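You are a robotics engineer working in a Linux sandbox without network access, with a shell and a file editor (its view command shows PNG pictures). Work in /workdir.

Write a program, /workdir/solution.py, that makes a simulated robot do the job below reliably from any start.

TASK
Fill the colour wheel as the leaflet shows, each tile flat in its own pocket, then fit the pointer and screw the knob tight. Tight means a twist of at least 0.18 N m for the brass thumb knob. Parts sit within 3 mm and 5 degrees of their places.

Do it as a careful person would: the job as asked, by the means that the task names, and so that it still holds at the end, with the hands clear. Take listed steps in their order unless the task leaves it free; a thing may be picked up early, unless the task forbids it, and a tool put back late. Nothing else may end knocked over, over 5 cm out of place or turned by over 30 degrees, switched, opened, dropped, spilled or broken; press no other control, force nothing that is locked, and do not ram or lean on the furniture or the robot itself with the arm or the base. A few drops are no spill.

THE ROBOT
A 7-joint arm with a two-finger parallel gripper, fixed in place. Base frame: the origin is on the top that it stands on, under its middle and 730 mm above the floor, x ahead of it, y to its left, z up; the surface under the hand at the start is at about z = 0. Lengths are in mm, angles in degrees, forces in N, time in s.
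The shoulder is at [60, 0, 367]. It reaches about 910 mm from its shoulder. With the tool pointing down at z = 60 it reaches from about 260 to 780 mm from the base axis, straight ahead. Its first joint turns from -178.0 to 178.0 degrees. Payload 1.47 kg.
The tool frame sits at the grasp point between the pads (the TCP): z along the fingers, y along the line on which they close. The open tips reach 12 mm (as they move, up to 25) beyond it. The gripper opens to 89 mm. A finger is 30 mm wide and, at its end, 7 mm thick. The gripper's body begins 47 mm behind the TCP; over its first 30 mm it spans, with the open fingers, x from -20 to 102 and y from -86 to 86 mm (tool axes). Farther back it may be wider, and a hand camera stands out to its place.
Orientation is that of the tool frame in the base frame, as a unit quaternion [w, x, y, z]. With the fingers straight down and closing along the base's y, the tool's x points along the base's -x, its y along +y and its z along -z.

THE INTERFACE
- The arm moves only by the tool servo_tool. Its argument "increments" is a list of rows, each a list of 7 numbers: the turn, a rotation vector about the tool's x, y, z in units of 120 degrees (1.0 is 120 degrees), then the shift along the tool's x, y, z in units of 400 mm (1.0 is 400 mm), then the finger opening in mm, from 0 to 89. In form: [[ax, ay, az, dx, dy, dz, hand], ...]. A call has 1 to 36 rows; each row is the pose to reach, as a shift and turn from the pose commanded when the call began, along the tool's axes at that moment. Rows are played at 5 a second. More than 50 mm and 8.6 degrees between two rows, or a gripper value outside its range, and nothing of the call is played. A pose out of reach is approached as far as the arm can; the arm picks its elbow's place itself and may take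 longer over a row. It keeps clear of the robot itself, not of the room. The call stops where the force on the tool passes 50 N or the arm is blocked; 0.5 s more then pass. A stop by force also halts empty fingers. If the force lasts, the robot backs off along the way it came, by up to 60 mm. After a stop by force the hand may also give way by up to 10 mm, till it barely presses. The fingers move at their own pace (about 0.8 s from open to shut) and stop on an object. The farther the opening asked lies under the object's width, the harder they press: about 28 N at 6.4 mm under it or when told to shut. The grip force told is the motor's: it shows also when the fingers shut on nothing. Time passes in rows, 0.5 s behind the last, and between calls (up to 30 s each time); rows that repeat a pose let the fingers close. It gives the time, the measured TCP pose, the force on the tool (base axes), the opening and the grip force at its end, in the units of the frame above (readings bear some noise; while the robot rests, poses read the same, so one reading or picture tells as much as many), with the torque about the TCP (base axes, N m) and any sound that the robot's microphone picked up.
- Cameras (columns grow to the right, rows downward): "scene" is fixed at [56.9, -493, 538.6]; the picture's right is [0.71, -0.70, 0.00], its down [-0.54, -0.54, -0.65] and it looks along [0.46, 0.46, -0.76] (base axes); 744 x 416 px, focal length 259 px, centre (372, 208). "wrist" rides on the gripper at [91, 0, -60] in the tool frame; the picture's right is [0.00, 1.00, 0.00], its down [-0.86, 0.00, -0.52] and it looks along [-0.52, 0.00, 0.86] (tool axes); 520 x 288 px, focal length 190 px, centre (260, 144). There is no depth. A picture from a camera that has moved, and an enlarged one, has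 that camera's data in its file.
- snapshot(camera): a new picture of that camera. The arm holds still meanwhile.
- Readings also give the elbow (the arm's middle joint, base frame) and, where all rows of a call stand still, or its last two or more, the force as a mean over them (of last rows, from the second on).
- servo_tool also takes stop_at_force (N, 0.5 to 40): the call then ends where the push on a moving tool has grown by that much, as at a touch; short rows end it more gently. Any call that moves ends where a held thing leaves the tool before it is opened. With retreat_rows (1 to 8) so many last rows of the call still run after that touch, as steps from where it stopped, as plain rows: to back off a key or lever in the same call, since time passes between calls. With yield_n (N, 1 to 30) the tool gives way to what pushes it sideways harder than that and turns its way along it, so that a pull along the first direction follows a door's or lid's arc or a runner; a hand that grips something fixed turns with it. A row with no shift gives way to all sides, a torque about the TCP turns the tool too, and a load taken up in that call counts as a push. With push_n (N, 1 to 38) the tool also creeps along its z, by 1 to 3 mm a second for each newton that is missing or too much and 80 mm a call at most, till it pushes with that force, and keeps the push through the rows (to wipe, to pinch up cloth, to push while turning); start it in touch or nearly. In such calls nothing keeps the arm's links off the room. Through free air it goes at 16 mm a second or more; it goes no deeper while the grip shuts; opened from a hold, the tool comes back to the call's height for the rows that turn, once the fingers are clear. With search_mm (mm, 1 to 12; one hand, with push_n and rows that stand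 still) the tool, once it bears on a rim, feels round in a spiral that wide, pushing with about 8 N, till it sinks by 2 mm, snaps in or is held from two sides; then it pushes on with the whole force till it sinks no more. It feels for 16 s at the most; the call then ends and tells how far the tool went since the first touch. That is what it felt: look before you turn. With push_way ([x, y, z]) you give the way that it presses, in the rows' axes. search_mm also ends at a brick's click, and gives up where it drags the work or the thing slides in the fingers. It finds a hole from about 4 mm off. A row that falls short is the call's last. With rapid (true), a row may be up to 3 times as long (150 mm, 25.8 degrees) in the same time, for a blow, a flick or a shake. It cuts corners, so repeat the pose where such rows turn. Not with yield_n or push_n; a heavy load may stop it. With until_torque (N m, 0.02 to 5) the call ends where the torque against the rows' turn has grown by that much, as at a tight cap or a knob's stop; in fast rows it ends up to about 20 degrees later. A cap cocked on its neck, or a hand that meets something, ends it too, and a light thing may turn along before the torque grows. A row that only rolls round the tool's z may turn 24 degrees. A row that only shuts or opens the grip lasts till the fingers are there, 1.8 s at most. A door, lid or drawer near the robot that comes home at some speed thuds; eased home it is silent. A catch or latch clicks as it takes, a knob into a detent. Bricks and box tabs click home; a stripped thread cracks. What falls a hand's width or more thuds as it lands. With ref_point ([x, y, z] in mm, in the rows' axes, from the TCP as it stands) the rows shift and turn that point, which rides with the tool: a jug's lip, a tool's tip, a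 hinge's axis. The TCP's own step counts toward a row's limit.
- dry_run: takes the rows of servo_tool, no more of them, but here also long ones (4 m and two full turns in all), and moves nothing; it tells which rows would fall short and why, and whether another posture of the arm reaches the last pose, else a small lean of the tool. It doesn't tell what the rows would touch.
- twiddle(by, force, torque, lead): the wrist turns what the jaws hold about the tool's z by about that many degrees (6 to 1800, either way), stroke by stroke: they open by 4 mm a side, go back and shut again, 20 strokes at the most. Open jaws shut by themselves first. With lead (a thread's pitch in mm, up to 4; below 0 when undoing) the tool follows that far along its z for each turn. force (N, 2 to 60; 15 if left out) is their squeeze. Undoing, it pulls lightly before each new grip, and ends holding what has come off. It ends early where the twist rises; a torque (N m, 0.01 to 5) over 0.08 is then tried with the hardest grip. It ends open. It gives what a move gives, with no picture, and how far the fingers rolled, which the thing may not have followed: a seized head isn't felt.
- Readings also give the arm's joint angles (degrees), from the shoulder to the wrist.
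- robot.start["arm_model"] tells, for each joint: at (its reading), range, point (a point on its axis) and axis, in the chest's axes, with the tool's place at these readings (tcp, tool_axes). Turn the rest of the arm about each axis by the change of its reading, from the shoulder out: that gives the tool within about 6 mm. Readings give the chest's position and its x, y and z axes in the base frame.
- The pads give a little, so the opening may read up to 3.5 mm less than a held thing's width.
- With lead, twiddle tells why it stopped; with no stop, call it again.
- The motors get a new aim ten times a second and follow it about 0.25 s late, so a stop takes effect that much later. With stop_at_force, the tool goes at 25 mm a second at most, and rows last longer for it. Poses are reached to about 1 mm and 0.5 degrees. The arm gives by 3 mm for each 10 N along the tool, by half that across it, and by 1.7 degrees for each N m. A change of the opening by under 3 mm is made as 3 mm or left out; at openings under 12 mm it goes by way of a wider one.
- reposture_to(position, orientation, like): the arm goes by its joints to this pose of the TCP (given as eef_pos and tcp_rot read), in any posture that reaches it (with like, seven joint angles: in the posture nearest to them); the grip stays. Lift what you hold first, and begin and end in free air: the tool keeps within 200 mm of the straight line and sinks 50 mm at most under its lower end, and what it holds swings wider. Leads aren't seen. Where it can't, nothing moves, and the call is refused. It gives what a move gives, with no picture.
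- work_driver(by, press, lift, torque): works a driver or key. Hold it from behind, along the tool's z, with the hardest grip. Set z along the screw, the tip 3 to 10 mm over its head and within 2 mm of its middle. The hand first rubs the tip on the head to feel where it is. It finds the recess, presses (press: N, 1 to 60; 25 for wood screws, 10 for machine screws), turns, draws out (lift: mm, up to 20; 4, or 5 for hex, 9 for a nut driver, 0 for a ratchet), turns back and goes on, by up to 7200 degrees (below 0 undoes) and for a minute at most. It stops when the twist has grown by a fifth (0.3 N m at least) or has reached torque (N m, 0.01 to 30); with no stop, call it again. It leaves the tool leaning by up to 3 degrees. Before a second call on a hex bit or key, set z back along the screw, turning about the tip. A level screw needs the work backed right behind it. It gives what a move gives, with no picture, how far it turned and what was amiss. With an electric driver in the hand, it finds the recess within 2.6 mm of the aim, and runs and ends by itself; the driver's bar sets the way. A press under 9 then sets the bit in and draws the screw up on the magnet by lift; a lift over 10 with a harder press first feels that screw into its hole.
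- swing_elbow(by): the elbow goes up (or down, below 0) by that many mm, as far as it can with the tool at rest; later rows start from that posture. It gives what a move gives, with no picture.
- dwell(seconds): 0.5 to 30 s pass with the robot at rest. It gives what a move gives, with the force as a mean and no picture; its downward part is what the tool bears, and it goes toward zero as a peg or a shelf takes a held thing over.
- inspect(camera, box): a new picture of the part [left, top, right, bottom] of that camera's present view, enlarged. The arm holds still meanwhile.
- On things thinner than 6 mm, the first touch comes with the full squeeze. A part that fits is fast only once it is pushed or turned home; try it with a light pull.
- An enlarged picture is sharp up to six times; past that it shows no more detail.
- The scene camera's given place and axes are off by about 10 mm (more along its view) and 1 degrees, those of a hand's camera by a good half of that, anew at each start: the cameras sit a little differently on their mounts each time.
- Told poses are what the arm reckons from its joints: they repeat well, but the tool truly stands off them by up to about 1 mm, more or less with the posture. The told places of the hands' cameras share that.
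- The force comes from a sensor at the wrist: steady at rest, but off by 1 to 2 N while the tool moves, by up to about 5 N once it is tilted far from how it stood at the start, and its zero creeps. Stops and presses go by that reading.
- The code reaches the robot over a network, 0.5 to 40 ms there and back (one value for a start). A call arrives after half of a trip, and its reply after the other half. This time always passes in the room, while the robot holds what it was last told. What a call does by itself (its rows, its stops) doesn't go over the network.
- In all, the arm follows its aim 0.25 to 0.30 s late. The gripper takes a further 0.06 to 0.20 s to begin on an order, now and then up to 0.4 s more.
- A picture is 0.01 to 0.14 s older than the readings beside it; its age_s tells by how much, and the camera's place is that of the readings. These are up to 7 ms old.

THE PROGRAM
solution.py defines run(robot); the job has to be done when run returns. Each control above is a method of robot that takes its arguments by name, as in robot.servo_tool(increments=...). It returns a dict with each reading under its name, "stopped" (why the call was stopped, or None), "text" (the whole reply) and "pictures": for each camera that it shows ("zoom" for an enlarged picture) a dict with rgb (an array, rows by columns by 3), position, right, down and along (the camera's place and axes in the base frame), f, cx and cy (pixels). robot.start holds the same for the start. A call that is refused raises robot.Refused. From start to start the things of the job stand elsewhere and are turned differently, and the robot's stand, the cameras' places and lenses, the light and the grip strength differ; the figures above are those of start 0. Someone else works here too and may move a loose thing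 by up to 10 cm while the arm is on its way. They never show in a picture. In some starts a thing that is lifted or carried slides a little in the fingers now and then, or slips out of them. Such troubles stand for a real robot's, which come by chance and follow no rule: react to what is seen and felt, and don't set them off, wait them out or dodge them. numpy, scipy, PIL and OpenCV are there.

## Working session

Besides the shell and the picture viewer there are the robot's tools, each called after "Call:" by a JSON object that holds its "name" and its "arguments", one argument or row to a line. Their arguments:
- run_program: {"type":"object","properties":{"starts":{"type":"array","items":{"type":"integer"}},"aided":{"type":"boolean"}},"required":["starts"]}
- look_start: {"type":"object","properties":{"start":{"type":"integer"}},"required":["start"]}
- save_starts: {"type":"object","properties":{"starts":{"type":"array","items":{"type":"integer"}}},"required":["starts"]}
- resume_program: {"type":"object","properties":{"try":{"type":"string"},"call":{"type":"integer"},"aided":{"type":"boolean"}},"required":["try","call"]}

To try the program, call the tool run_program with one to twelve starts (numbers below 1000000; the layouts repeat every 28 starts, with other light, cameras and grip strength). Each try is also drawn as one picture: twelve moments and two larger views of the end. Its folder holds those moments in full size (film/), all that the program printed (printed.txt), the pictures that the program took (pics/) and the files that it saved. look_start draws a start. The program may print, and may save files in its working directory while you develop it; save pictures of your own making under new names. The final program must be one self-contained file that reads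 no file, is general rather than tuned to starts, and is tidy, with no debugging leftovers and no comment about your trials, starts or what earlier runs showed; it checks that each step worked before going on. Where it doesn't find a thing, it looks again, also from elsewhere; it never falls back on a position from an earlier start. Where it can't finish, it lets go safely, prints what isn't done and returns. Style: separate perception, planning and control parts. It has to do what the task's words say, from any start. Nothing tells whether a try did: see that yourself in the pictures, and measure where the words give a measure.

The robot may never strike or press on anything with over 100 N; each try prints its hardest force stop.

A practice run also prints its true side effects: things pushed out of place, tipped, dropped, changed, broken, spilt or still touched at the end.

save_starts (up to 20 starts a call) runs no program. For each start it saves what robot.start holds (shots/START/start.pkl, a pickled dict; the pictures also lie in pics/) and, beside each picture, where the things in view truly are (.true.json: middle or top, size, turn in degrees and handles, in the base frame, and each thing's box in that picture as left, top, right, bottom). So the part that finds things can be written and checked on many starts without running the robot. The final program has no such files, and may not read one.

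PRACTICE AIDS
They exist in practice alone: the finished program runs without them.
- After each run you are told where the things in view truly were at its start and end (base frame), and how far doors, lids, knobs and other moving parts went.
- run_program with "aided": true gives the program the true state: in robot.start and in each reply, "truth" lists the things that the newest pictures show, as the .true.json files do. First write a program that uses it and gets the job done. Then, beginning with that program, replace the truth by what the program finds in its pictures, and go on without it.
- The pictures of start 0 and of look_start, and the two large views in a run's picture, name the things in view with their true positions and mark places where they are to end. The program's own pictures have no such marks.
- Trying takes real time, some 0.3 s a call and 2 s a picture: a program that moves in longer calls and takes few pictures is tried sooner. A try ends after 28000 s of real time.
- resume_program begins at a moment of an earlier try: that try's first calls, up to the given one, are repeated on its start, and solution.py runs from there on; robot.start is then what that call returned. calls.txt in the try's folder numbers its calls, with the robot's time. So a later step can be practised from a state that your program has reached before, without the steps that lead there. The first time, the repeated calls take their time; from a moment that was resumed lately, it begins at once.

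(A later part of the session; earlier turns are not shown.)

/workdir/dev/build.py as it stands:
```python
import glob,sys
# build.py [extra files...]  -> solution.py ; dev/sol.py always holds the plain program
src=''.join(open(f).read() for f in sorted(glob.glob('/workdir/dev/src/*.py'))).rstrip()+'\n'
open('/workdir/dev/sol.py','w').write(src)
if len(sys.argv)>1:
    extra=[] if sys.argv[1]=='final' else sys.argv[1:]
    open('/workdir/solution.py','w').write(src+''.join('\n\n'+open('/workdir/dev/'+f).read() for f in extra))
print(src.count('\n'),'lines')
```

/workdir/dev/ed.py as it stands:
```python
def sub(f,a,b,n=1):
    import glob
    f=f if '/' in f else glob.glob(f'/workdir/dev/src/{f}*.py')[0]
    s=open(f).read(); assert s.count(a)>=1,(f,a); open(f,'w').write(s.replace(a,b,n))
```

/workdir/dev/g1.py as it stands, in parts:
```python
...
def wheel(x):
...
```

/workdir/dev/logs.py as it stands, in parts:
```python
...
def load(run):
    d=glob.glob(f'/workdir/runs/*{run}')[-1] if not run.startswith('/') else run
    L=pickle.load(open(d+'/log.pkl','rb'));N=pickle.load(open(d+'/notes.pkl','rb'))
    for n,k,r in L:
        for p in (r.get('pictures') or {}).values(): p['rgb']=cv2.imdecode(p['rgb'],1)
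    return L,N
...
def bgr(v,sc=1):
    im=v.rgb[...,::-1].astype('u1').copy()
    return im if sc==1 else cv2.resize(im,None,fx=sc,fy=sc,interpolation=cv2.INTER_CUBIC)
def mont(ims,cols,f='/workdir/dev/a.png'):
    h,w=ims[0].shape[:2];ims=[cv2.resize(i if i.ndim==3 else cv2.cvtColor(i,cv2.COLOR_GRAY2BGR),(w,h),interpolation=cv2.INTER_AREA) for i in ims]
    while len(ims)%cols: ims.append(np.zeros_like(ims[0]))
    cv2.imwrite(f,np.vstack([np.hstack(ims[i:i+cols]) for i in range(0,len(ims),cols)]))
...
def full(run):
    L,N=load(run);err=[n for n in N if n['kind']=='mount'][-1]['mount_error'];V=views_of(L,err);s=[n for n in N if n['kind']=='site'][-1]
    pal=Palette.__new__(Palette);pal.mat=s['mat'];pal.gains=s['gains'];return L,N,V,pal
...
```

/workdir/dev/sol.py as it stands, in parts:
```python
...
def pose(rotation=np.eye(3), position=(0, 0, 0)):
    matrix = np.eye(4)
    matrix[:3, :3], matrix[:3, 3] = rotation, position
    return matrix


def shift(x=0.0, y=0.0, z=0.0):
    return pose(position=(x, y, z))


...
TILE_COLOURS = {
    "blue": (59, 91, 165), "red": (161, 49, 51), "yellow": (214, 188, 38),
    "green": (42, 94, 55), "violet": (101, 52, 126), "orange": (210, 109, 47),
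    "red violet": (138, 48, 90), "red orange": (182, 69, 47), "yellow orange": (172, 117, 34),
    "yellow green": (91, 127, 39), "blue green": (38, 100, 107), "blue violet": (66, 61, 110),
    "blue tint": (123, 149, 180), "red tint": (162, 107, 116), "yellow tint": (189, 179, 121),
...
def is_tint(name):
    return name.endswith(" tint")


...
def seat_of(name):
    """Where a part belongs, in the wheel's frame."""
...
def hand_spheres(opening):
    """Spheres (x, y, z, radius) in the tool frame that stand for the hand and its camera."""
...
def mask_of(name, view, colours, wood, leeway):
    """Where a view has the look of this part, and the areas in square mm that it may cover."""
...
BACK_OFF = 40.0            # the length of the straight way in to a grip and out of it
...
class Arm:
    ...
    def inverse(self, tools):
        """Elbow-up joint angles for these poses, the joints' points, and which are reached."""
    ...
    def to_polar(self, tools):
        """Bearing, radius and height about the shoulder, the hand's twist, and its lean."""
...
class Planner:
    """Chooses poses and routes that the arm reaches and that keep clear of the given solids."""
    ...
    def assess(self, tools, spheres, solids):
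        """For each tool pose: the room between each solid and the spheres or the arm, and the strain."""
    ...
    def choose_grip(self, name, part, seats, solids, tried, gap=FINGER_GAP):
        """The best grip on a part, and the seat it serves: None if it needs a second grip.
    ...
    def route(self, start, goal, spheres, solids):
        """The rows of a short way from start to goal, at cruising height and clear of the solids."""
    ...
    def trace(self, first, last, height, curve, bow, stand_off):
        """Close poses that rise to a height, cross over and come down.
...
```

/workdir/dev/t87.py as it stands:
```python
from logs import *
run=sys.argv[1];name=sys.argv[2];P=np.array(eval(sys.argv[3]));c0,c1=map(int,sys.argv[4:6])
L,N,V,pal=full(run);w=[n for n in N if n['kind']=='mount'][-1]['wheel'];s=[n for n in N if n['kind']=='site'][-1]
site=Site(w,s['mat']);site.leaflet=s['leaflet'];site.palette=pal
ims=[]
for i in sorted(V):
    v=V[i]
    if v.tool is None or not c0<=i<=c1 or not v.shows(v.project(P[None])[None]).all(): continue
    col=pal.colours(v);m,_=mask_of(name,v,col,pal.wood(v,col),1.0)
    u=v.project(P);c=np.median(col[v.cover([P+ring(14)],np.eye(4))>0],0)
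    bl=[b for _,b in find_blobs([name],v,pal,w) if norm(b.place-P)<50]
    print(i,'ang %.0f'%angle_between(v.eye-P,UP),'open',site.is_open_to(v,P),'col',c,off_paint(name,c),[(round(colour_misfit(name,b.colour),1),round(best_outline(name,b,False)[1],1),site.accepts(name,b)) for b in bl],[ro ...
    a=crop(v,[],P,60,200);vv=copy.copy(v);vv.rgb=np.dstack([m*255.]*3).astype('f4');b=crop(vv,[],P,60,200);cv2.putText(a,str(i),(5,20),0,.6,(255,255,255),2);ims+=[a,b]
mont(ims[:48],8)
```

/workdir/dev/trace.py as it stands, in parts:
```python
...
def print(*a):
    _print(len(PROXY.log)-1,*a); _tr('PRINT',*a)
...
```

View /workdir/dev/a.png

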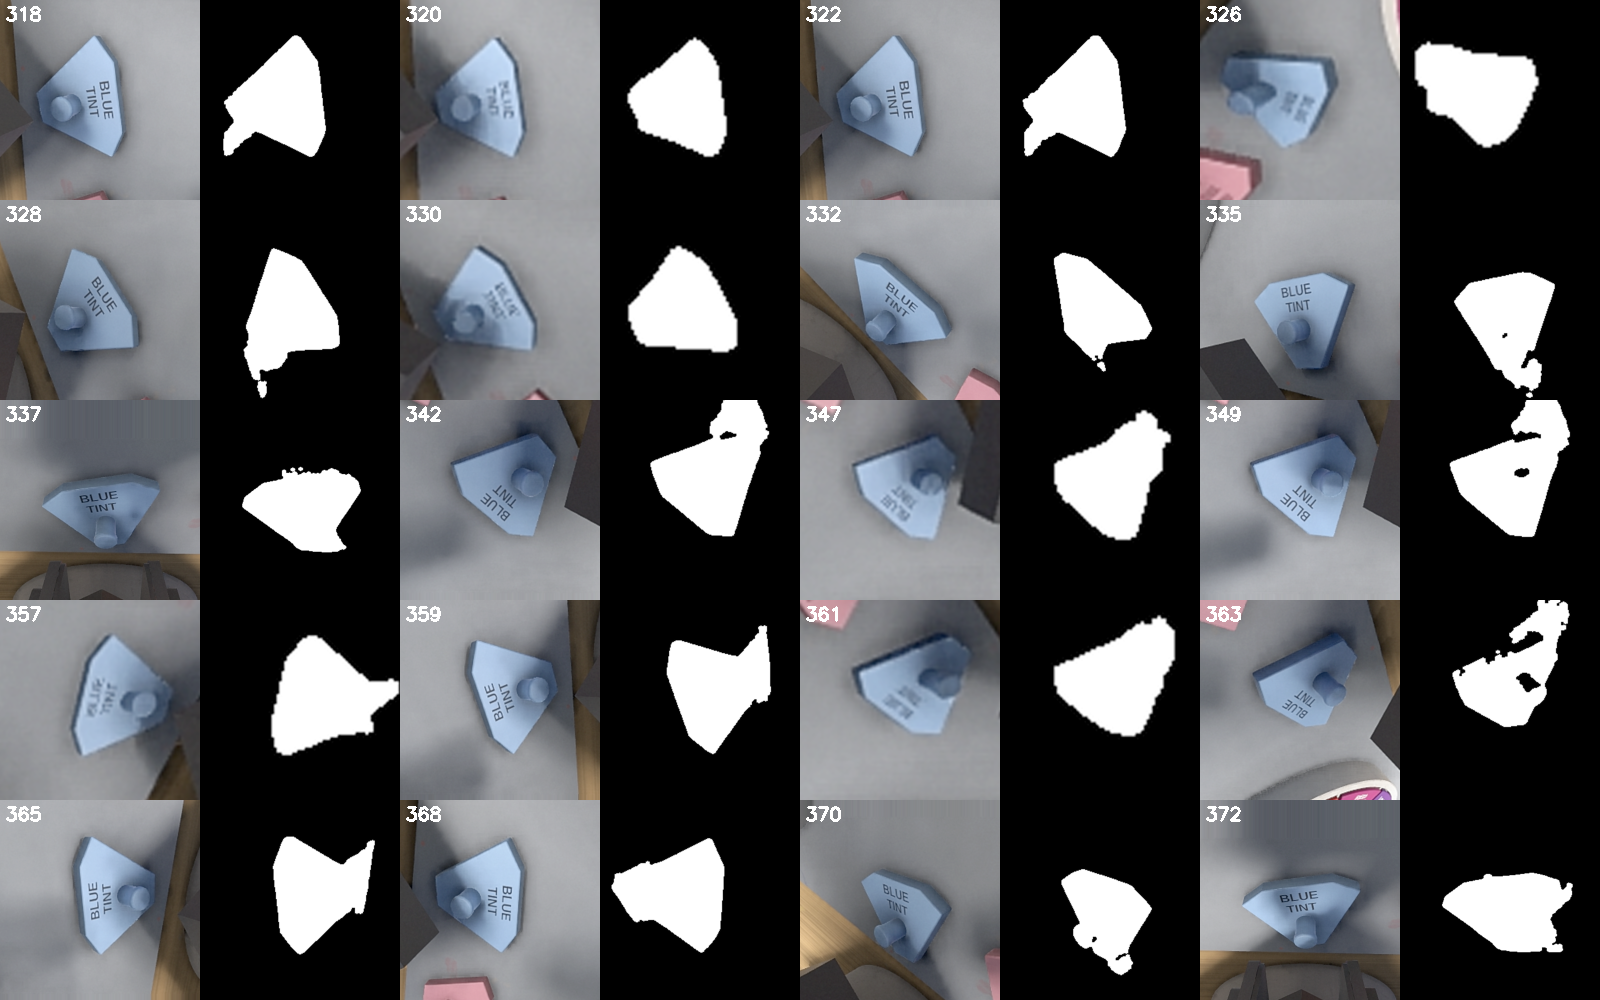

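```bash
cd /workdir/dev; cat > e95.py <<'E'
from ed import sub
sub('34','def mask_of(name, view, colours, wood, leeway):','def mask_of(name, view, colours, wood, leeway=1.0, palest=0.5):')
sub('34','(strength > 0.5) & (strength < 2)','(strength > palest) & (strength < 2)')
sub('34','''    What a glossy tile mirrors shifts its hue, so each is also sought with more leeway.
    """''','''    What a glossy tile mirrors shifts its hue, so each is also sought with more leeway.
    A deep shadow may take on a tint, so those are also sought by their full strength alone.
    """''')
sub('34','''    leeways = [(name, 1.0) for name in names] + [(name, 2.0) for name in names if name in TILE_COLOURS]
    for name, leeway in leeways:
        mask, (least, most) = mask_of(name, view, colours, wood, leeway)
''','''    searches = ([(name, {}) for name in names] + [(name, {"leeway": 2.0}) for name in names if name in TILE_COLOURS]
                + [(name, {"palest": 0.78}) for name in names if is_tint(name)])
    for name, limits in searches:
        mask, (least, most) = mask_of(name, view, colours, wood, **limits)
''')
E
python e95.py; grep -n "def is_tint" -A3 src/*.py; grep -n "mask_of" src/*.py; python build.py;  python t87.py 033_start129 "blue tint" "(150,-139,18)" 316 372 | sed 's/np.float[0-9]*//g' | cut -c1-20,75-
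```

```text
src/20_kit.py:44:def is_tint(name):
src/20_kit.py-45-    return name.endswith(" tint")
src/20_kit.py-46-
src/20_kit.py-47-
src/34_parts.py:66:def mask_of(name, view, colours, wood, leeway=1.0, palest=0.5):
src/34_parts.py:110:        mask, (least, most) = mask_of(name, view, colours, wood, **limits)
2116 lines
318 ang 22 open True)) [(0.2, 2.4, True), (0.2, 2.4, True), (0.1, 0.3, True)] [(0.5)]
320 ang 24 open True557)) [(0.4, 0.7, True), (0.4, 0.7, True), (0.3, 0.5, True)] [(0.9), (0.9), (0.7)]
322 ang 23 open True7)) [(0.2, 2.3, True), (0.2, 2.3, True), (0.1, 0.4, True)] [(0.6)]
326 ang 51 open True8)) [(0.2, 1.1, True), (0.2, 1.1, True), (0.3, 0.5, True)] [(1.2), (1.2), (0.7)]
328 ang 29 open True8)) [(0.1, 1.9, True), (0.1, 1.9, True), (0.2, 0.5, True)] [(0.8)]
330 ang 29 open True323)) [(0.2, 0.6, True), (0.2, 0.6, True), (0.1, 0.7, True)] [(0.7), (0.7), (0.7)]
332 ang 46 open True) [(0.3, 0.9, True), (0.3, 0.9, True), (0.3, 0.2, True)] [(1.5), (1.5), (0.5)]
335 ang 37 open True8)) [(0.1, 1.1, True), (0.1, 1.1, True), (0.2, 1.1, True)] [(1.7), (1.7), (1.6)]
337 ang 43 open True) [(0.7, 1.4, True), (0.7, 1.4, True), (0.8, 0.1, True)] [(2.4), (2.4), (0.7)]
342 ang 28 open True)) [(0.4, 3.1, True), (0.4, 3.1, True), (0.6, 1.1, True)] [(1.9)]
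347 ang 28 open True)) [(0.3, 1.7, True), (0.3, 1.7, True), (0.2, 0.5, True)] [(1.9), (1.9), (0.6)]
349 ang 27 open True)) [(0.2, 3.0, True), (0.2, 3.0, True), (0.1, 1.3, True)] [(1.8)]
357 ang 26 open True34)) [(0.3, 1.4, True), (0.3, 1.4, True), (0.2, 0.6, True)] [(1.6), (1.6), (0.7)]
359 ang 27 open True4)) [(0.4, 2.0, True), (0.4, 2.0, True), (0.2, 0.2, True)] [(0.4)]
361 ang 43 open True07)) [(0.1, 0.9, True), (0.1, 0.9, True), (0.2, 0.5, True)] [(0.9), (0.9), (0.6)]
363 ang 50 open True)) [(0.2, 1.6, True), (0.3, 1.6, True), (0.5, 0.9, True)] [(2.4), (2.4), (1.6)]
365 ang 33 open True125)) [(0.2, 1.9, True), (0.2, 1.9, True), (0.1, 0.2, True)] [(0.4)]
368 ang 30 open True1)) [(0.2, 2.1, True), (0.2, 2.1, True), (0.1, 0.4, True)] [(0.7)]
370 ang 55 open True4)) [(0.4, 1.2, True), (0.4, 1.2, True), (0.4, 0.3, True)] [(1.9), (1.9), (0.6)]
372 ang 43 open True5)) [(0.2, 1.6, True), (0.2, 1.6, True), (0.4, 0.3, True)] [(2.5), (2.5), (0.6)]
```

```bash
cd /workdir/runs; grep -n -B8 -A8 "does not have its outline" 033_start130/trace.txt | cut -c1-200; echo ----; grep -n -B8 -A14 "unclear" 033_start125/trace.txt | cut -c1-200; echo; sed -n '319,345p' 033_start123/trace.txt | cut -c1-200; grep -B3 -A3 "no longer" 033_start1{20,21,31}/trace.txt | cut -c1-200
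```

```text
94-197 t401  wheel [ 0.53 -0.61  0.23  0.06 -0.07  0.16] 0.90
95-200 t405  held 1 [ 0.19 -0.26 -0.05  0.34 -0.   -0.77] 0.97
96-200 t405  wheel [-0.06 -0.24  0.09  0.2   0.3   0.02] 0.83
97-202 t410  touch red violet [ 0.26  0.23 -0.36  0.   -0.11  0.36] 13.70
98-206 t414  let go
99-208 t416  wheel [0.02 0.57 0.09 0.05 0.19 0.01] 0.96
100-208 t416  seated red violet [ 0.23  0.01 -0.1  -0.69  0.05 -0.04] 1.00
101-208 t416 FITTED red violet
102:242 t486 PRINT setback: what looks like the red orange does not have its outline
103-247 t497 measure red orange 2 [783.43 248.21  12.86] yaw -130.44 tilt 0.25 0.98
104-247 t497  grip red orange w 14.00 swing 0 pitch 15.00 [ 19. 763.  51.  31.   8. -13.] [ -6. 343.  73.  51.  12.  -9.]
105-249 t504  pre [ 0.65 -0.35 -0.08  0.01  0.16  0.01] 1.00
106-251 t509  picked 13.70 [0.1 0.7 0.4]
107-253 t514  held 1 [ 0.04  0.67 -0.09  0.    0.51  0.95] 0.67
108-253 t514  held 4 [-1.51  0.43  3.12  0.03  3.97  0.97] 0.67
109-253 t514  wheel [-0.45  0.03  0.01 -0.03  0.03 -0.07] 0.99
110-256 t518  held 1 [-0.47 -0.62  0.35 -0.01 -0.91 -0.79] 1.00
----
103-212 t437  seated red violet [ 0.34 -0.18 -0.03 -0.35 -0.07 -0.4 ] 1.00
104-212 t437 FITTED red violet
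105-216 t446 measure red orange 2 [777.73 300.64  12.51] yaw 32.60 tilt 0.63 1.00
106-216 t446  grip red orange w 14.00 swing 0 pitch 15.00 [ 23. 776.  51.  -0.  -0. -15.] [  -6.  345.   73. -140.  -10.   11.]
107-218 t452  pre [ 0.1   0.92  0.15  0.02 -0.01 -0.04] 1.00
108-220 t458  picked 13.60 [0.  0.4 0.1]
109-223 t465  held 1 [-0.04  0.32 -0.04 -0.01 -0.04 -2.22] 0.41
110-223 t465  held 4 [-0.36  0.25 -1.62 -0.12 -0.74 -2.4 ] 0.42
111:223 t465 PRINT setback: it is unclear how the red orange sits in the fingers
112-223 t465  rest [598.38 212.72  10.7 ] tilt 0.00 [ 22. 576.  50.  -2.  -0. -15.]
113-226 t468 PRINT REFUSED reposture_to it found no way there; nothing moved
114-226 t468  untwist [  95.3   22.2 -102.9  124.2   11.8   72.6  130. ]
115-234 t484  let go
116-241 t495 measure red orange 2 [598.99 213.57  12.4 ] yaw 29.50 tilt 0.26 1.00
117-241 t495  grip red orange w 14.00 swing 0 pitch 0.00 [ 22. 580.  48.  98.   0.  -0.] [ -6. 344.  70. -40.  -0.   0.]
118-243 t502  pre [-1.68 -1.41 -0.18  0.12 -0.06 -0.05] 1.00
119-245 t506  picked 13.60 [ 0.2  0.2 -0.5]
120-248 t513  held 1 [-1.44 -1.08 -0.16 -0.3   0.    0.37] 0.88
121-248 t513  wheel [ 1.22  1.94 -0.44 -0.12 -0.07 -0.11] 0.93
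122-251 t518  held 1 [-0.2   0.57  0.01  0.07 -0.   -0.48] 0.91
123-251 t518  wheel [ 0.25 -0.24  0.12 -0.11 -0.15 -0.02] 0.80
124-253 t522  touch red orange [-0.16  0.49 -0.64  0.17 -0.03 -0.03] 13.60
125-257 t528  let go

538 t969  seated pointer [ 2.11 -0.95 -0.17 -0.14  0.43 -2.02] 0.26
538 t969  seated pointer [ 0.65 -0.71  0.23  0.71 -0.25 -2.55] 0.74
538 t969  seated pointer [ 0.74 -0.63  0.23  0.74 -0.2   3.44] 0.73
538 t969  seated pointer [ 0.69 -0.67  0.23  0.73 -0.2   0.44] 0.73
538 t969  grip pointer w 24.00 swing 0 pitch 0.00 [ 32. 294.  91.  53.  -0.  -0.] [ 32. 294.  91.  58.   0.  -0.]
540 t972  pre [ 0.83 -0.03  0.06  0.08  0.01 -0.05] 0.85
542 t976  picked 24.00 [-0.9 -0.2  0.8]
544 t979  held 1 [-1.    0.19  0.05  0.    0.02  0.08] 0.93
544 t979  wheel [-0.45 -0.38  0.42  0.12  0.01 -0.07] 0.97
547 t981  held 1 [-0.2   0.04  0.06 -0.   -0.31  0.  ] 0.93
547 t981  wheel [ 0.05 -0.22  0.43  0.17 -0.06  0.05] 0.93
550 t990  touch pointer [-0.46  0.12 -0.04 -0.22 -0.14  0.1 ] 24.00
554 t995  let go
556 t997  wheel [-0.36  0.66  0.17  0.18 -0.03 -0.13] 0.96
556 t997  seated pointer [-0.21  0.   -0.17 -0.07 -0.79 -0.37] 0.85
556 t997 FITTED pointer
561 t1006  untwist [-52.  -13.2  -1.2 135.5  -0.4  58.  -53.3]
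568 t1021 measure knob 4 [ 325.53 -292.88    2.76] yaw -3.87 tilt 20.22 0.89
568 t1021  grip knob w 27.60 swing 0 pitch 15.00 [-49. 402.  32. -64.   1.   7.] STAGE
570 t1029  pre [ 0.27  0.26  0.12  0.01  0.11 -1.18] 1.00
572 t1033  picked 27.60 [-2.6  0.1  5. ]
572 t1033  rest [ 430.83 -245.4    12.  ] tilt 0.00 [-33. 444.  45. -77. -15.  -3.]
579 t1046  let go
592 t1070 measure knob 4 [ 430.7  -245.33   11.64] yaw 3.23 tilt 2.03 0.98
592 t1070  grip knob w 27.60 swing 0 pitch 0.00 [-34. 445.  41.  -3.  -0.   0.] [ 32. 294. 106.  18.  -0.  -0.]
594 t1078  pre [-0.4  -0.5  -0.01  0.04  0.12  4.67] 1.00
596 t1082  picked 27.60 [-0.7  0.   0.8]
033_start120/trace.txt-86 t186 measure yellow 2 [550.15 313.78  11.28] yaw -47.23 tilt 0.23 1.00
033_start120/trace.txt-86 t186  grip yellow w 14.00 swing 0 pitch 0.00 [ 33. 582.  48. -10.  -0.   0.] [-22. 392.  70.  47.  -0.  -0.]
033_start120/trace.txt-88 t189  pre [ 0.    0.01 -0.    0.   -0.    0.  ] 0.01
033_start120/trace.txt:88 t189 PRINT setback: the yellow is no longer where it was
033_start120/trace.txt-98 t205 measure yellow 2 [521.87 256.35  11.73] yaw -49.17 tilt 0.09 1.00
033_start120/trace.txt-98 t205  grip yellow w 14.00 swing 0 pitch 0.00 [ 29. 528.  48.  -8.  -0.   0.] [-22. 392.  70.  47.  -0.  -0.]
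033_start120/trace.txt-100 t209  pre [ 0.1  -0.36 -0.16 -0.   -0.05  0.34] 0.96
--
033_start121/trace.txt-394 t756 measure yellow tint 2 [ 232.29 -140.59   10.99] yaw -58.19 tilt 0.66 1.00
033_start121/trace.txt-394 t756  grip yellow tint w 14.00 swing 0 pitch 15.00 [-39. 225.  51.   1.  -0.  15.] [ -0. 444.  73. -25.   6.  14.]
033_start121/trace.txt-396 t761  pre [-4.25 -2.93  0.03 -0.03 -0.02 -0.98] 0.02
033_start121/trace.txt:396 t761 PRINT setback: the yellow tint is no longer where it was
033_start121/trace.txt-403 t771 measure yellow tint 2 [ 181.43 -159.07   10.93] yaw -60.37 tilt 0.17 0.99
033_start121/trace.txt-403 t771  grip yellow tint w 14.00 swing 0 pitch 15.00 [-53. 202.  51.   2.  -1.  15.] [ -0. 444.  73. -35.   9.  12.]
033_start121/trace.txt-405 t775  pre [ 0.19  0.11 -0.08 -0.09  0.04  0.05] 1.00
--
033_start131/trace.txt-135 t273 measure violet 2 [137.31 451.03  11.99] yaw 138.53 tilt 19.72 0.96
033_start131/trace.txt-135 t273  grip violet w 14.00 swing 0 pitch 15.00 [ 82. 457.  49. -62.  -6.   5.] [ 59. 301.  73.   1.  -0.  15.]
033_start131/trace.txt-137 t278  pre [ 4.53 -0.71  0.01  0.02 -0.02 -3.9 ] 0.02
033_start131/trace.txt:137 t278 PRINT setback: the violet is no longer where it was
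033_start131/trace.txt-144 t290 measure violet 2 [ 57.25 512.19  -0.98] yaw 137.39 tilt 0.17 1.00
033_start131/trace.txt-144 t290  grip violet w 14.00 swing 0 pitch 0.00 [ 90. 512.  36. -73.  -0.   0.] [ 59. 299.  70.   1.  -0.  -0.]
033_start131/trace.txt-146 t298  pre [-0.54 -0.23 -0.09  0.07  0.2  -0.05] 0.89
```

```bash
cd /workdir/dev; cat src/36_close.py
```

```text
def least_agreement(name):
    """The share of its outline at which a part counts as seen; the pointer's shadow blurs much of it."""
    return 0.45 if name == "pointer" else 0.6


def silhouette(pieces, view, placed):
    """Samples on the outline that convex pieces show in a view, in their own frame."""
    samples = []
    for corners in pieces:
        pixels = view.project(apply(placed, corners)).astype(np.float32)
        hull = cv2.convexHull(pixels, clockwise=True, returnPoints=False)[:, 0]
        points, directions = sample_outline(corners[hull], 1.5)
        others = view.cover([other for other in pieces if other is not corners], placed)
        hidden = view.read(cv2.dilate(others, np.ones((5, 5))), view.project(apply(placed, points))[None])[0]
        samples.append((points[hidden == 0], directions[hidden == 0]))
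    return tuple(np.vstack(part) for part in zip(*samples))


def likeness(name, view, palette, placed):
    """An image that is higher on this part than on what lies around it."""
    if name == "pointer":
        return 0.6 * darkness(view)
    colours = palette.colours(view, blur=0.5)
    wood = palette.wood(view, colours)
    if name == "knob":
        return 4 * brassiness(colours, wood)
    inside = colours[view.cover(convex_pieces(name), placed) & view.free > 0]
    if len(inside) < 50:
        raise Setback(f"the {name} is out of sight")
    usual, paint = paint_of(name), np.median(inside, axis=0)
    if colour_misfit(name, paint) > 5:
        paint = usual
    shades = np.linspace(paint, usual, 4)
    unlike = (np.min([norm(colours - shade, axis=2) for shade in shades], axis=0) / min(norm(paint), 0.35)) ** 2
    if wood is not None and norm(wood - paint) < 0.15:
        unlike += 0.5 * np.maximum(1 - norm(colours - wood, axis=2) / max(norm(wood - paint), 0.03), 0)
    return -np.minimum(unlike, 1.2)


def fit_part(name, views, palette, place, spread, reaches, pieces=None):
    """Fits the parameters of place, which gives a part's pose, to its outline in close views.

    Views from different postures disagree by about a millimetre, so each may shift the part a little.
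    """
    count = len(spread)
    slack = [1.0 if len(views) > 1 else 0.01] * 3 * len(views)
    start = place(np.zeros(count))
    images = [likeness(name, view, palette, start) for view in views]
    paints = [view.rgb if name == "pointer" else opponents(view.rgb * palette.gains) for view in views]
    pieces = pieces or convex_pieces(name)

    def search(poses, reach):
        return [find_edges(view, image, silhouette(pieces, view, at), at, reach, 0.08).centred(paint)
                for view, image, paint, at in zip(views, images, paints, poses)]

    def place_in_views(values):
        common = place(values[:count])
        return [shift(*offset) @ common for offset in values[count:].reshape(-1, 3)]

    values, shares = fit_edges(search, place_in_views, [*spread, *slack], reaches)
    return place(values[:count]), np.mean(shares)


def refine_lying(name, views, palette, guess, spread=(5, 5, 5, 10, 10, 10)):
    """The pose of a part near a guess, and the share of its outline that agrees."""
    middle = shift(z=handle_of(name).height / 2)
    return fit_part(name, views, palette, lambda step: guess @ middle @ nudge(step) @ inv(middle),
                    spread, (5, 3, 2, 1.2))


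def shows_wrong_face(name, view, placed):
    """Whether a view shows the other face of a part than it would at this pose.

    A tile has fine print on its front only, and the knob its dark bore underneath only.
    """
    facing = angle_between(placed[:3, 2], view.eye - placed[:3, 3])
    if name == "pointer" or (90 if name == "knob" else 60) < facing < 120:
        return False
    if name == "knob":
        levels = np.log(cv2.GaussianBlur(view.rgb[..., 1], (0, 0), 1.0) + 5)
        pits = cv2.morphologyEx(levels, cv2.MORPH_BLACKHAT, view.disc(9)) > 1.25
        inside = cv2.erode(view.cover(convex_pieces(name), placed), view.disc(5)) & view.free
        return pits[inside > 0].any() == (facing < 90)
    face = plate_outline(name, 3.0) + (0, 0, TILE_THICKNESS * (facing < 90))
    grey = view.rgb.mean(axis=2).astype(np.uint8)
    plain = cv2.medianBlur(grey, len(view.disc(8))).astype(float)
    marks = (np.abs(grey - plain) > 6 + 0.15 * plain)[view.cover([face], placed) & view.free > 0]
    return (marks.sum() > 0.012 * len(marks)) != (facing < 90)


def distinct(name, poses):
    """The poses that are turned differently from all before them."""
    axes = [placed[:3, 2:3] if name == "knob" else placed[:3, :3] for placed in poses]
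    return [placed for index, placed in enumerate(poses)
            if all(np.abs(axes[index] - other).max() > 0.2 for other in axes[:index])]


def measure_part(name, blobs, palette):
    """The pose that best explains a part's patches in views from several sides, and its agreement."""
    views = [blob.view for blob in blobs]

    def best_from(guesses):
        fits = [refine_lying(name, views, palette, guess) for guess in distinct(name, guesses)[:6]]
        fits = [(placed, share - 0.4 * np.mean([shows_wrong_face(name, view, placed) for view in views]))
                for placed, share in fits]
        return max(fits, key=lambda fit: fit[1] - min(tilt_of(fit[0]), 90) / 1000)

    part, share = best_from([guess for guess, _ in fit_outline(name, blobs, 50 if name == "knob" else 8)])
    if name == "pointer" or (share >= 0.8 and tilt_of(part) <= 25):
        return part, share
    if name == "knob":
        on_its_head = shift(*apply(part, (0, 0, KNOB_HEIGHT / 2))) @ turn(x=180) @ shift(z=-KNOB_HEIGHT / 2)
        return best_from([on_its_head, part])
    flipped = part @ shift(z=TILE_THICKNESS) @ turn(x=180)
    return best_from([part, flipped] + [guess for guess, _ in fit_outline(name, blobs, 24, toppled=True)])


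def settled(name, placed):
    """A measured pose, made level if it nearly is, and set on the mat or the table that it nearly touches."""
    if tilt_of(placed) > (3 if name in TILE_COLOURS else 7):
        return placed
    tops = [top for top in (0.0, MAT_TOP) if name != "pointer" and abs(placed[2, 3] - top) < 3]
    return laid_flat(placed, tops[0] if tops else placed[2, 3])


def refine_seated(name, view, palette, seat):
    """The pose of a part near its seat; of a tile, only what stands above the walls is matched."""
    pieces, reaches = convex_pieces(name), (4, 2, 1.2)
    if name in TILE_COLOURS:
        pieces[0][:, 2], reaches = np.maximum(pieces[0][:, 2], WALL_TOP - POCKET_FLOOR - 0.5), (1.5, 1.5, 1.2)
    return fit_part(name, [view], palette, lambda step: seat @ nudge(step), (2, 2, 0.5, 1, 1, 4), reaches, pieces)


def shows_seated(name, view, palette, seat):
    """Whether a view shows a part at its seat. A tile that hangs on a wall shows only from above."""
    part, share = refine_seated(name, view, palette, seat)
    distance, angle = apart(seat, part)
    if name in TILE_COLOURS:
        return share > 0.75 and distance < 1.6 and angle < 3.5
    return share > least_agreement(name) and distance < 2.4 and (name == "knob" or angle < 3.5)


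def refine_held(name, view, palette, held, looseness=1.0):
    """The pose in the tool frame of a part that may have slid or swung between the pads."""
    pinch = shift(*apply(held, (0, 0, handle_of(name).height)))

    def place(step):
        return view.tool @ pinch @ shift(*step[:3]) @ turn(y=step[3]) @ inv(pinch) @ held @ turn(z=step[4])

    spread = (1.0 * looseness, 0.3, 0.15 * looseness ** 2, 0.5 * looseness ** 2, 3 * looseness)
    placed, share = fit_part(name, [view], palette, place, spread, (3 * looseness, 2 * looseness, 2, 1.2))
    return inv(view.tool) @ placed, share
```

```bash
cd /workdir/dev; cat > t91.py <<'E'
from logs import *
L,N,V,pal=full('033_start130')
ids=[i for i in sorted(V) if 208<i<=222]+[i for i in sorted(V) if 242<i<=247]
ims=[]
for i in ids:
    im=bgr(V[i]);cv2.putText(im,'130:'+str(i),(5,20),0,.6,(255,255,255),2);ims.append(im)
L,N,V,pal=full('033_start125')
for i in (223,248,251):
    im=bgr(V[i]);cv2.putText(im,'125:'+str(i),(5,20),0,.6,(255,255,255),2);ims.append(im)
mont(ims,4)
E
python t91.py; sed -n '208,247p' ../runs/033_start130/calls.txt | tr '\n' ';'
```

```text
208 416.3 s inspect;209 420.7 s servo_tool;210 420.7 s inspect;211 425.5 s servo_tool;212 427.0 s reposture_to;213 427.0 s inspect;214 434.1 s servo_tool;215 434.1 s inspect;216 437.6 s servo_tool;217 437.6 s inspect;218 440.6 s servo_tool;219 440.6 s snapshot;220 444.1 s servo_tool;221 445.6 s reposture_to;222 445.6 s snapshot;223 449.5 s servo_tool;224 449.5 s snapshot;225 454.2 s servo_tool;226 454.2 s snapshot;227 456.9 s servo_tool;228 458.2 s reposture_to;229 458.2 s snapshot;230 462.6 s servo_tool;231 462.6 s snapshot;232 468.4 s servo_tool;233 468.4 s snapshot;234 472.4 s servo_tool;235 473.8 s reposture_to;236 473.8 s snapshot;237 478.0 s servo_tool;238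 478.0 s snapshot;239 481.6 s servo_tool;240 481.6 s snapshot;241 485.6 s servo_tool;242 485.6 s snapshot;243 488.7 s servo_tool;244 488.8 s inspect;245 495.1 s servo_tool;246 496.9 s servo_tool;247 496.9 s inspect;
```

View /workdir/dev/a.png

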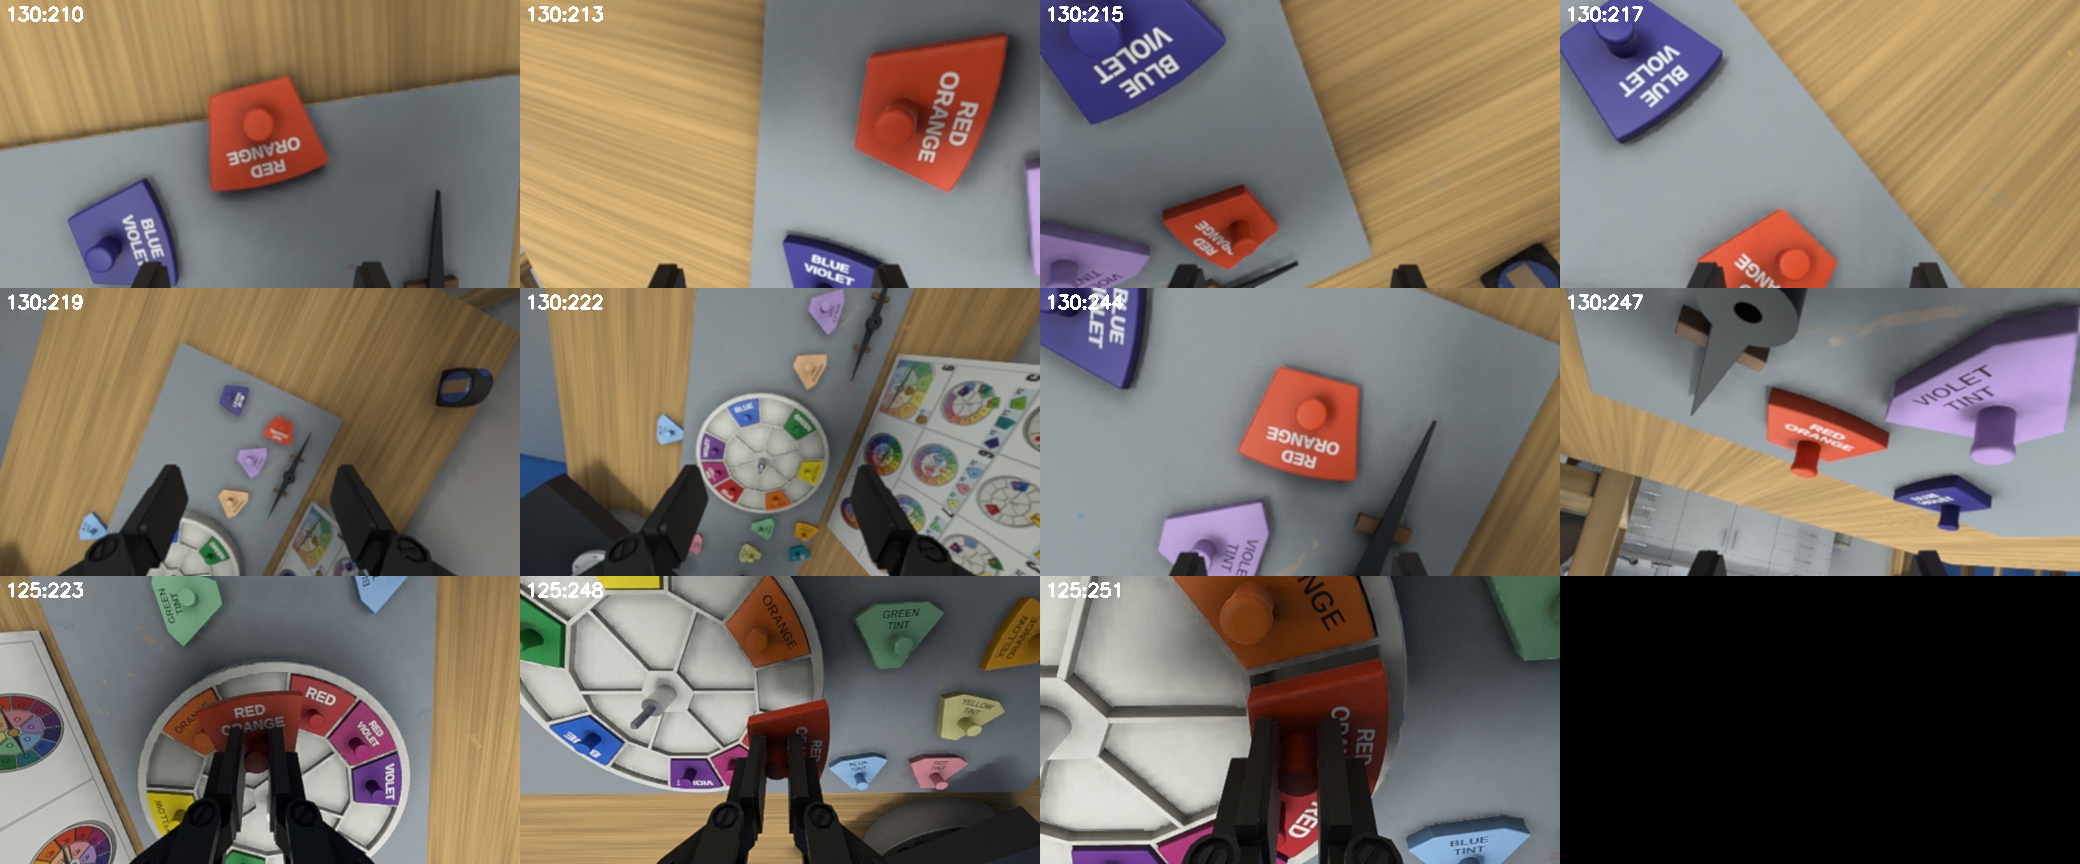

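```bash
cd /workdir/dev; cat x_res.py; grep -n "ck_" -B12 -A10 trace.py | head -70
```

```text
_run0=run
def run(robot):
    import glob,os
    t=robot.start['time_s'];found=None
    for d in sorted(glob.glob('/workdir/runs/*'))[::-1]:
        if not os.path.exists(d+'/calls.txt'): continue
        T={int(l.split()[0]):float(l.split()[1]) for l in open(d+'/calls.txt') if l[:1].isdigit()}
        for p in glob.glob(d+'/ck_*'):
            if abs(T.get(int(os.path.basename(p).split('_')[1]),-9)-t)<0.11: found=p
        if found: break
    print('resume',found)
    job=_unck(found,robot);job.planner=Planner(job.arm);job.survey=lambda:None
    if 'pointer' in job.site.fitted:
        def complete():
            if 'knob' not in job.site.fitted: job.persist(job.fit,'knob')
            job.persist(job.tighten);job.persist(job.review)
        job.complete=complete
    global _ck,Job
    _ck=lambda *a:None
    J=Job;Job=lambda r:job
    _run0(robot)
28-_wrap('survey',lambda r,s:(_tr('survey',{n:round(float(x.doubt),1) for n,x in s.site.loose().items()}),_note('site',mat=s.site.mat,leaflet=s.site.leaflet,gains=s.site.palette.gains)),Job)
29-def _ck(job,name):
30-    import pickle,io
31-    class P(pickle.Pickler):
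32-        def persistent_id(s,o):
33-            if o is PROXY: return 'robot'
34-            if isinstance(o,np.ndarray) and o.ndim==3 and o.size>100000 and o.dtype==np.float32: return 'rgb'
35-            if isinstance(o,type) and o.__name__ in globals() and globals()[o.__name__] is o and o.__module__==Job.__module__: return 'cls '+o.__name__
36-        def reducer_override(s,o):
37-            if not isinstance(o,type) and type(o).__module__==Job.__module__ and hasattr(o,'__dict__') and not callable(o): return (object.__new__,(type(o),),o.__dict__)
38-            return NotImplemented
39-    import gzip
40:    with gzip.open(f'ck_{len(PROXY.log)-1}_{name.replace(" ","_")}.pkl','wb',1) as f: P(f).dump(job)
41-def _unck(path,robot):
42-    import pickle,gzip
43-    class U(pickle.Unpickler):
44-        def persistent_load(s,p): return robot if p=='robot' else None if p=='rgb' else globals()[p[4:]]
45-    return U(gzip.open(path,'rb')).load()
46-def _pre(name,cls,label):
47-    f=getattr(cls,name)
48-    def g(s,*a,**k):
49-        try: _ck(s,label(s,*a))
50-        except Exception as e: _tr('ck error',repr(e))
```

```bash
cd /workdir/dev; cat > t92.py <<'E'
from logs import *
import gzip
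def unck(path):
    class U(pickle.Unpickler):
        def persistent_load(s,p): return None if p in('robot','rgb') else globals()[p[4:]]
    return U(gzip.open(path,'rb')).load()
L,N,V,pal=full('033_start122')
job=unck('/workdir/runs/033_start122/ck_312_blue_violet.pkl');job.planner=Planner(job.arm)
name='blue violet';part=[n for n in N if n['kind']=='measure' and n['call']==312][0]['pose']
solids=job.site.solids(name)
grip,seat=job.planner.choose_grip(name,part,[job.site.wheel@seat_of(name)],solids,[])
goal=part@grip.pose@shift(z=-BACK_OFF);print(job.arm.to_polar(goal[None]),job.arm.to_polar(job.hand.aim[None]))
sp=hand_spheres(grip.opening)
for dz in (0,5,20,40,60,100,140,200):
    r,s=job.planner.assess((shift(z=dz)@goal)[None],sp,solids);print(dz,r.min(),r.argmin(),s,job.arm.inverse((shift(z=dz)@goal)[None])[0])
try: job.planner.route(job.hand.aim,goal,sp,solids)
except Setback as e: print(e)
first,last=job.arm.to_polar(np.array([job.hand.aim,goal]))
rt=job.planner.trace(first,last,240,0,0,0);r,s=job.planner.assess(rt,sp,solids)
print(np.c_[job.arm.to_polar(rt),r.min(1),r.argmin(1),s][::3])
E
python t92.py
```

```text
[[ 77.6  540.84  70.4  -35.28 -55.44  22.66]] [[ 69.2  528.06 124.08  16.03  -0.51  23.96]]
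0 1.8914842144544082 4 [4.77] [[103.03  70.1  -13.02  63.51 -30.68  90.32  63.92]]
5 1.772158080838878 4 [4.78] [[103.05  69.36 -12.95  64.03 -30.85  90.5   63.81]]
20 1.4962449521386105 4 [4.8] [[103.1   67.2  -12.77  65.45 -31.33  91.1   63.45]]
40 0.11946902229593093 4 [4.82] [[103.13  64.47 -12.5   67.03 -31.98  92.04  62.89]]
60 -1.8688723419200244 4 [4.83] [[103.13  61.9  -12.23  68.28 -32.62  93.13  62.26]]
100 -5.663942966827818 4 [4.86] [[103.09  57.23 -11.7   69.88 -33.86  95.67  60.73]]
140 -8.980006311514757 4 [4.88] [[103.01  53.17 -11.18  70.38 -35.06  98.6   58.88]]
200 -12.704240819557498 4 [4.9] [[102.89  48.27 -10.53  69.13 -36.88 103.61  55.42]]
no clear way to [176. 528.  70.]
[[ 69.2  528.06 124.08  16.03  -0.51  23.96  82.77   8.     0.35]
 [ 69.2  528.06 158.86  16.03  -0.51  23.96 103.17   4.     0.35]
 [ 69.2  528.06 193.63  16.03  -0.51  23.96 100.18   4.     0.35]
 [ 69.2  528.06 228.41  16.03  -0.51  23.96  96.98   4.     0.35]
 [ 69.38 528.21 240.    14.94  -1.68  23.93  93.6    4.     0.4 ]
 [ 69.93 528.7  240.    11.66  -5.18  23.85  86.18   4.     0.56]
 [ 70.47 529.23 240.     8.39  -8.69  23.76  78.82   4.     0.71]
 [ 71.02 529.81 240.     5.11 -12.2   23.68  71.54   4.     0.9 ]
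 [ 71.56 530.44 240.     1.84 -15.7   23.6   64.31   4.     1.26]
 [ 72.1  531.12 240.    -1.44 -19.21  23.51  57.14   4.     1.6 ]
 [ 72.64 531.84 240.    -4.71 -22.72  23.43  50.02   4.     1.95]
 [ 73.18 532.61 240.    -7.99 -26.22  23.35  42.96   4.     2.28]
 [ 73.72 533.43 240.   -11.26 -29.73  23.26  35.96   4.     2.62]
 [ 74.25 534.3  240.   -14.54 -33.23  23.18  29.05   4.     2.95]
 [ 74.78 535.21 240.   -17.81 -36.74  23.1   22.24   4.     3.27]
 [ 75.32 536.16 240.   -21.09 -40.25  23.02  15.64   4.     3.58]
 [ 75.84 537.17 240.   -24.36 -43.75  22.93   9.22   4.     3.89]
 [ 76.37 538.22 240.   -27.64 -47.26  22.85   2.87   4.     4.2 ]
 [ 76.9  539.31 240.   -30.91 -50.77  22.77  -3.25   4.     4.5 ]
 [ 77.42 540.45 240.   -34.19 -54.27  22.68  -9.12   4.     4.79]
 [ 77.6  540.84 228.69 -35.28 -55.44  22.66 -10.28   4.     4.88]
 [ 77.6  540.84 194.77 -35.28 -55.44  22.66  -7.76   4.     4.87]
 [ 77.6  540.84 160.85 -35.28 -55.44  22.66  -4.79   4.     4.85]
 [ 77.6  540.84 126.93 -35.28 -55.44  22.66  -1.53   4.     4.83]
 [ 77.6  540.84  93.01 -35.28 -55.44  22.66   1.46   4.     4.8 ]]
```

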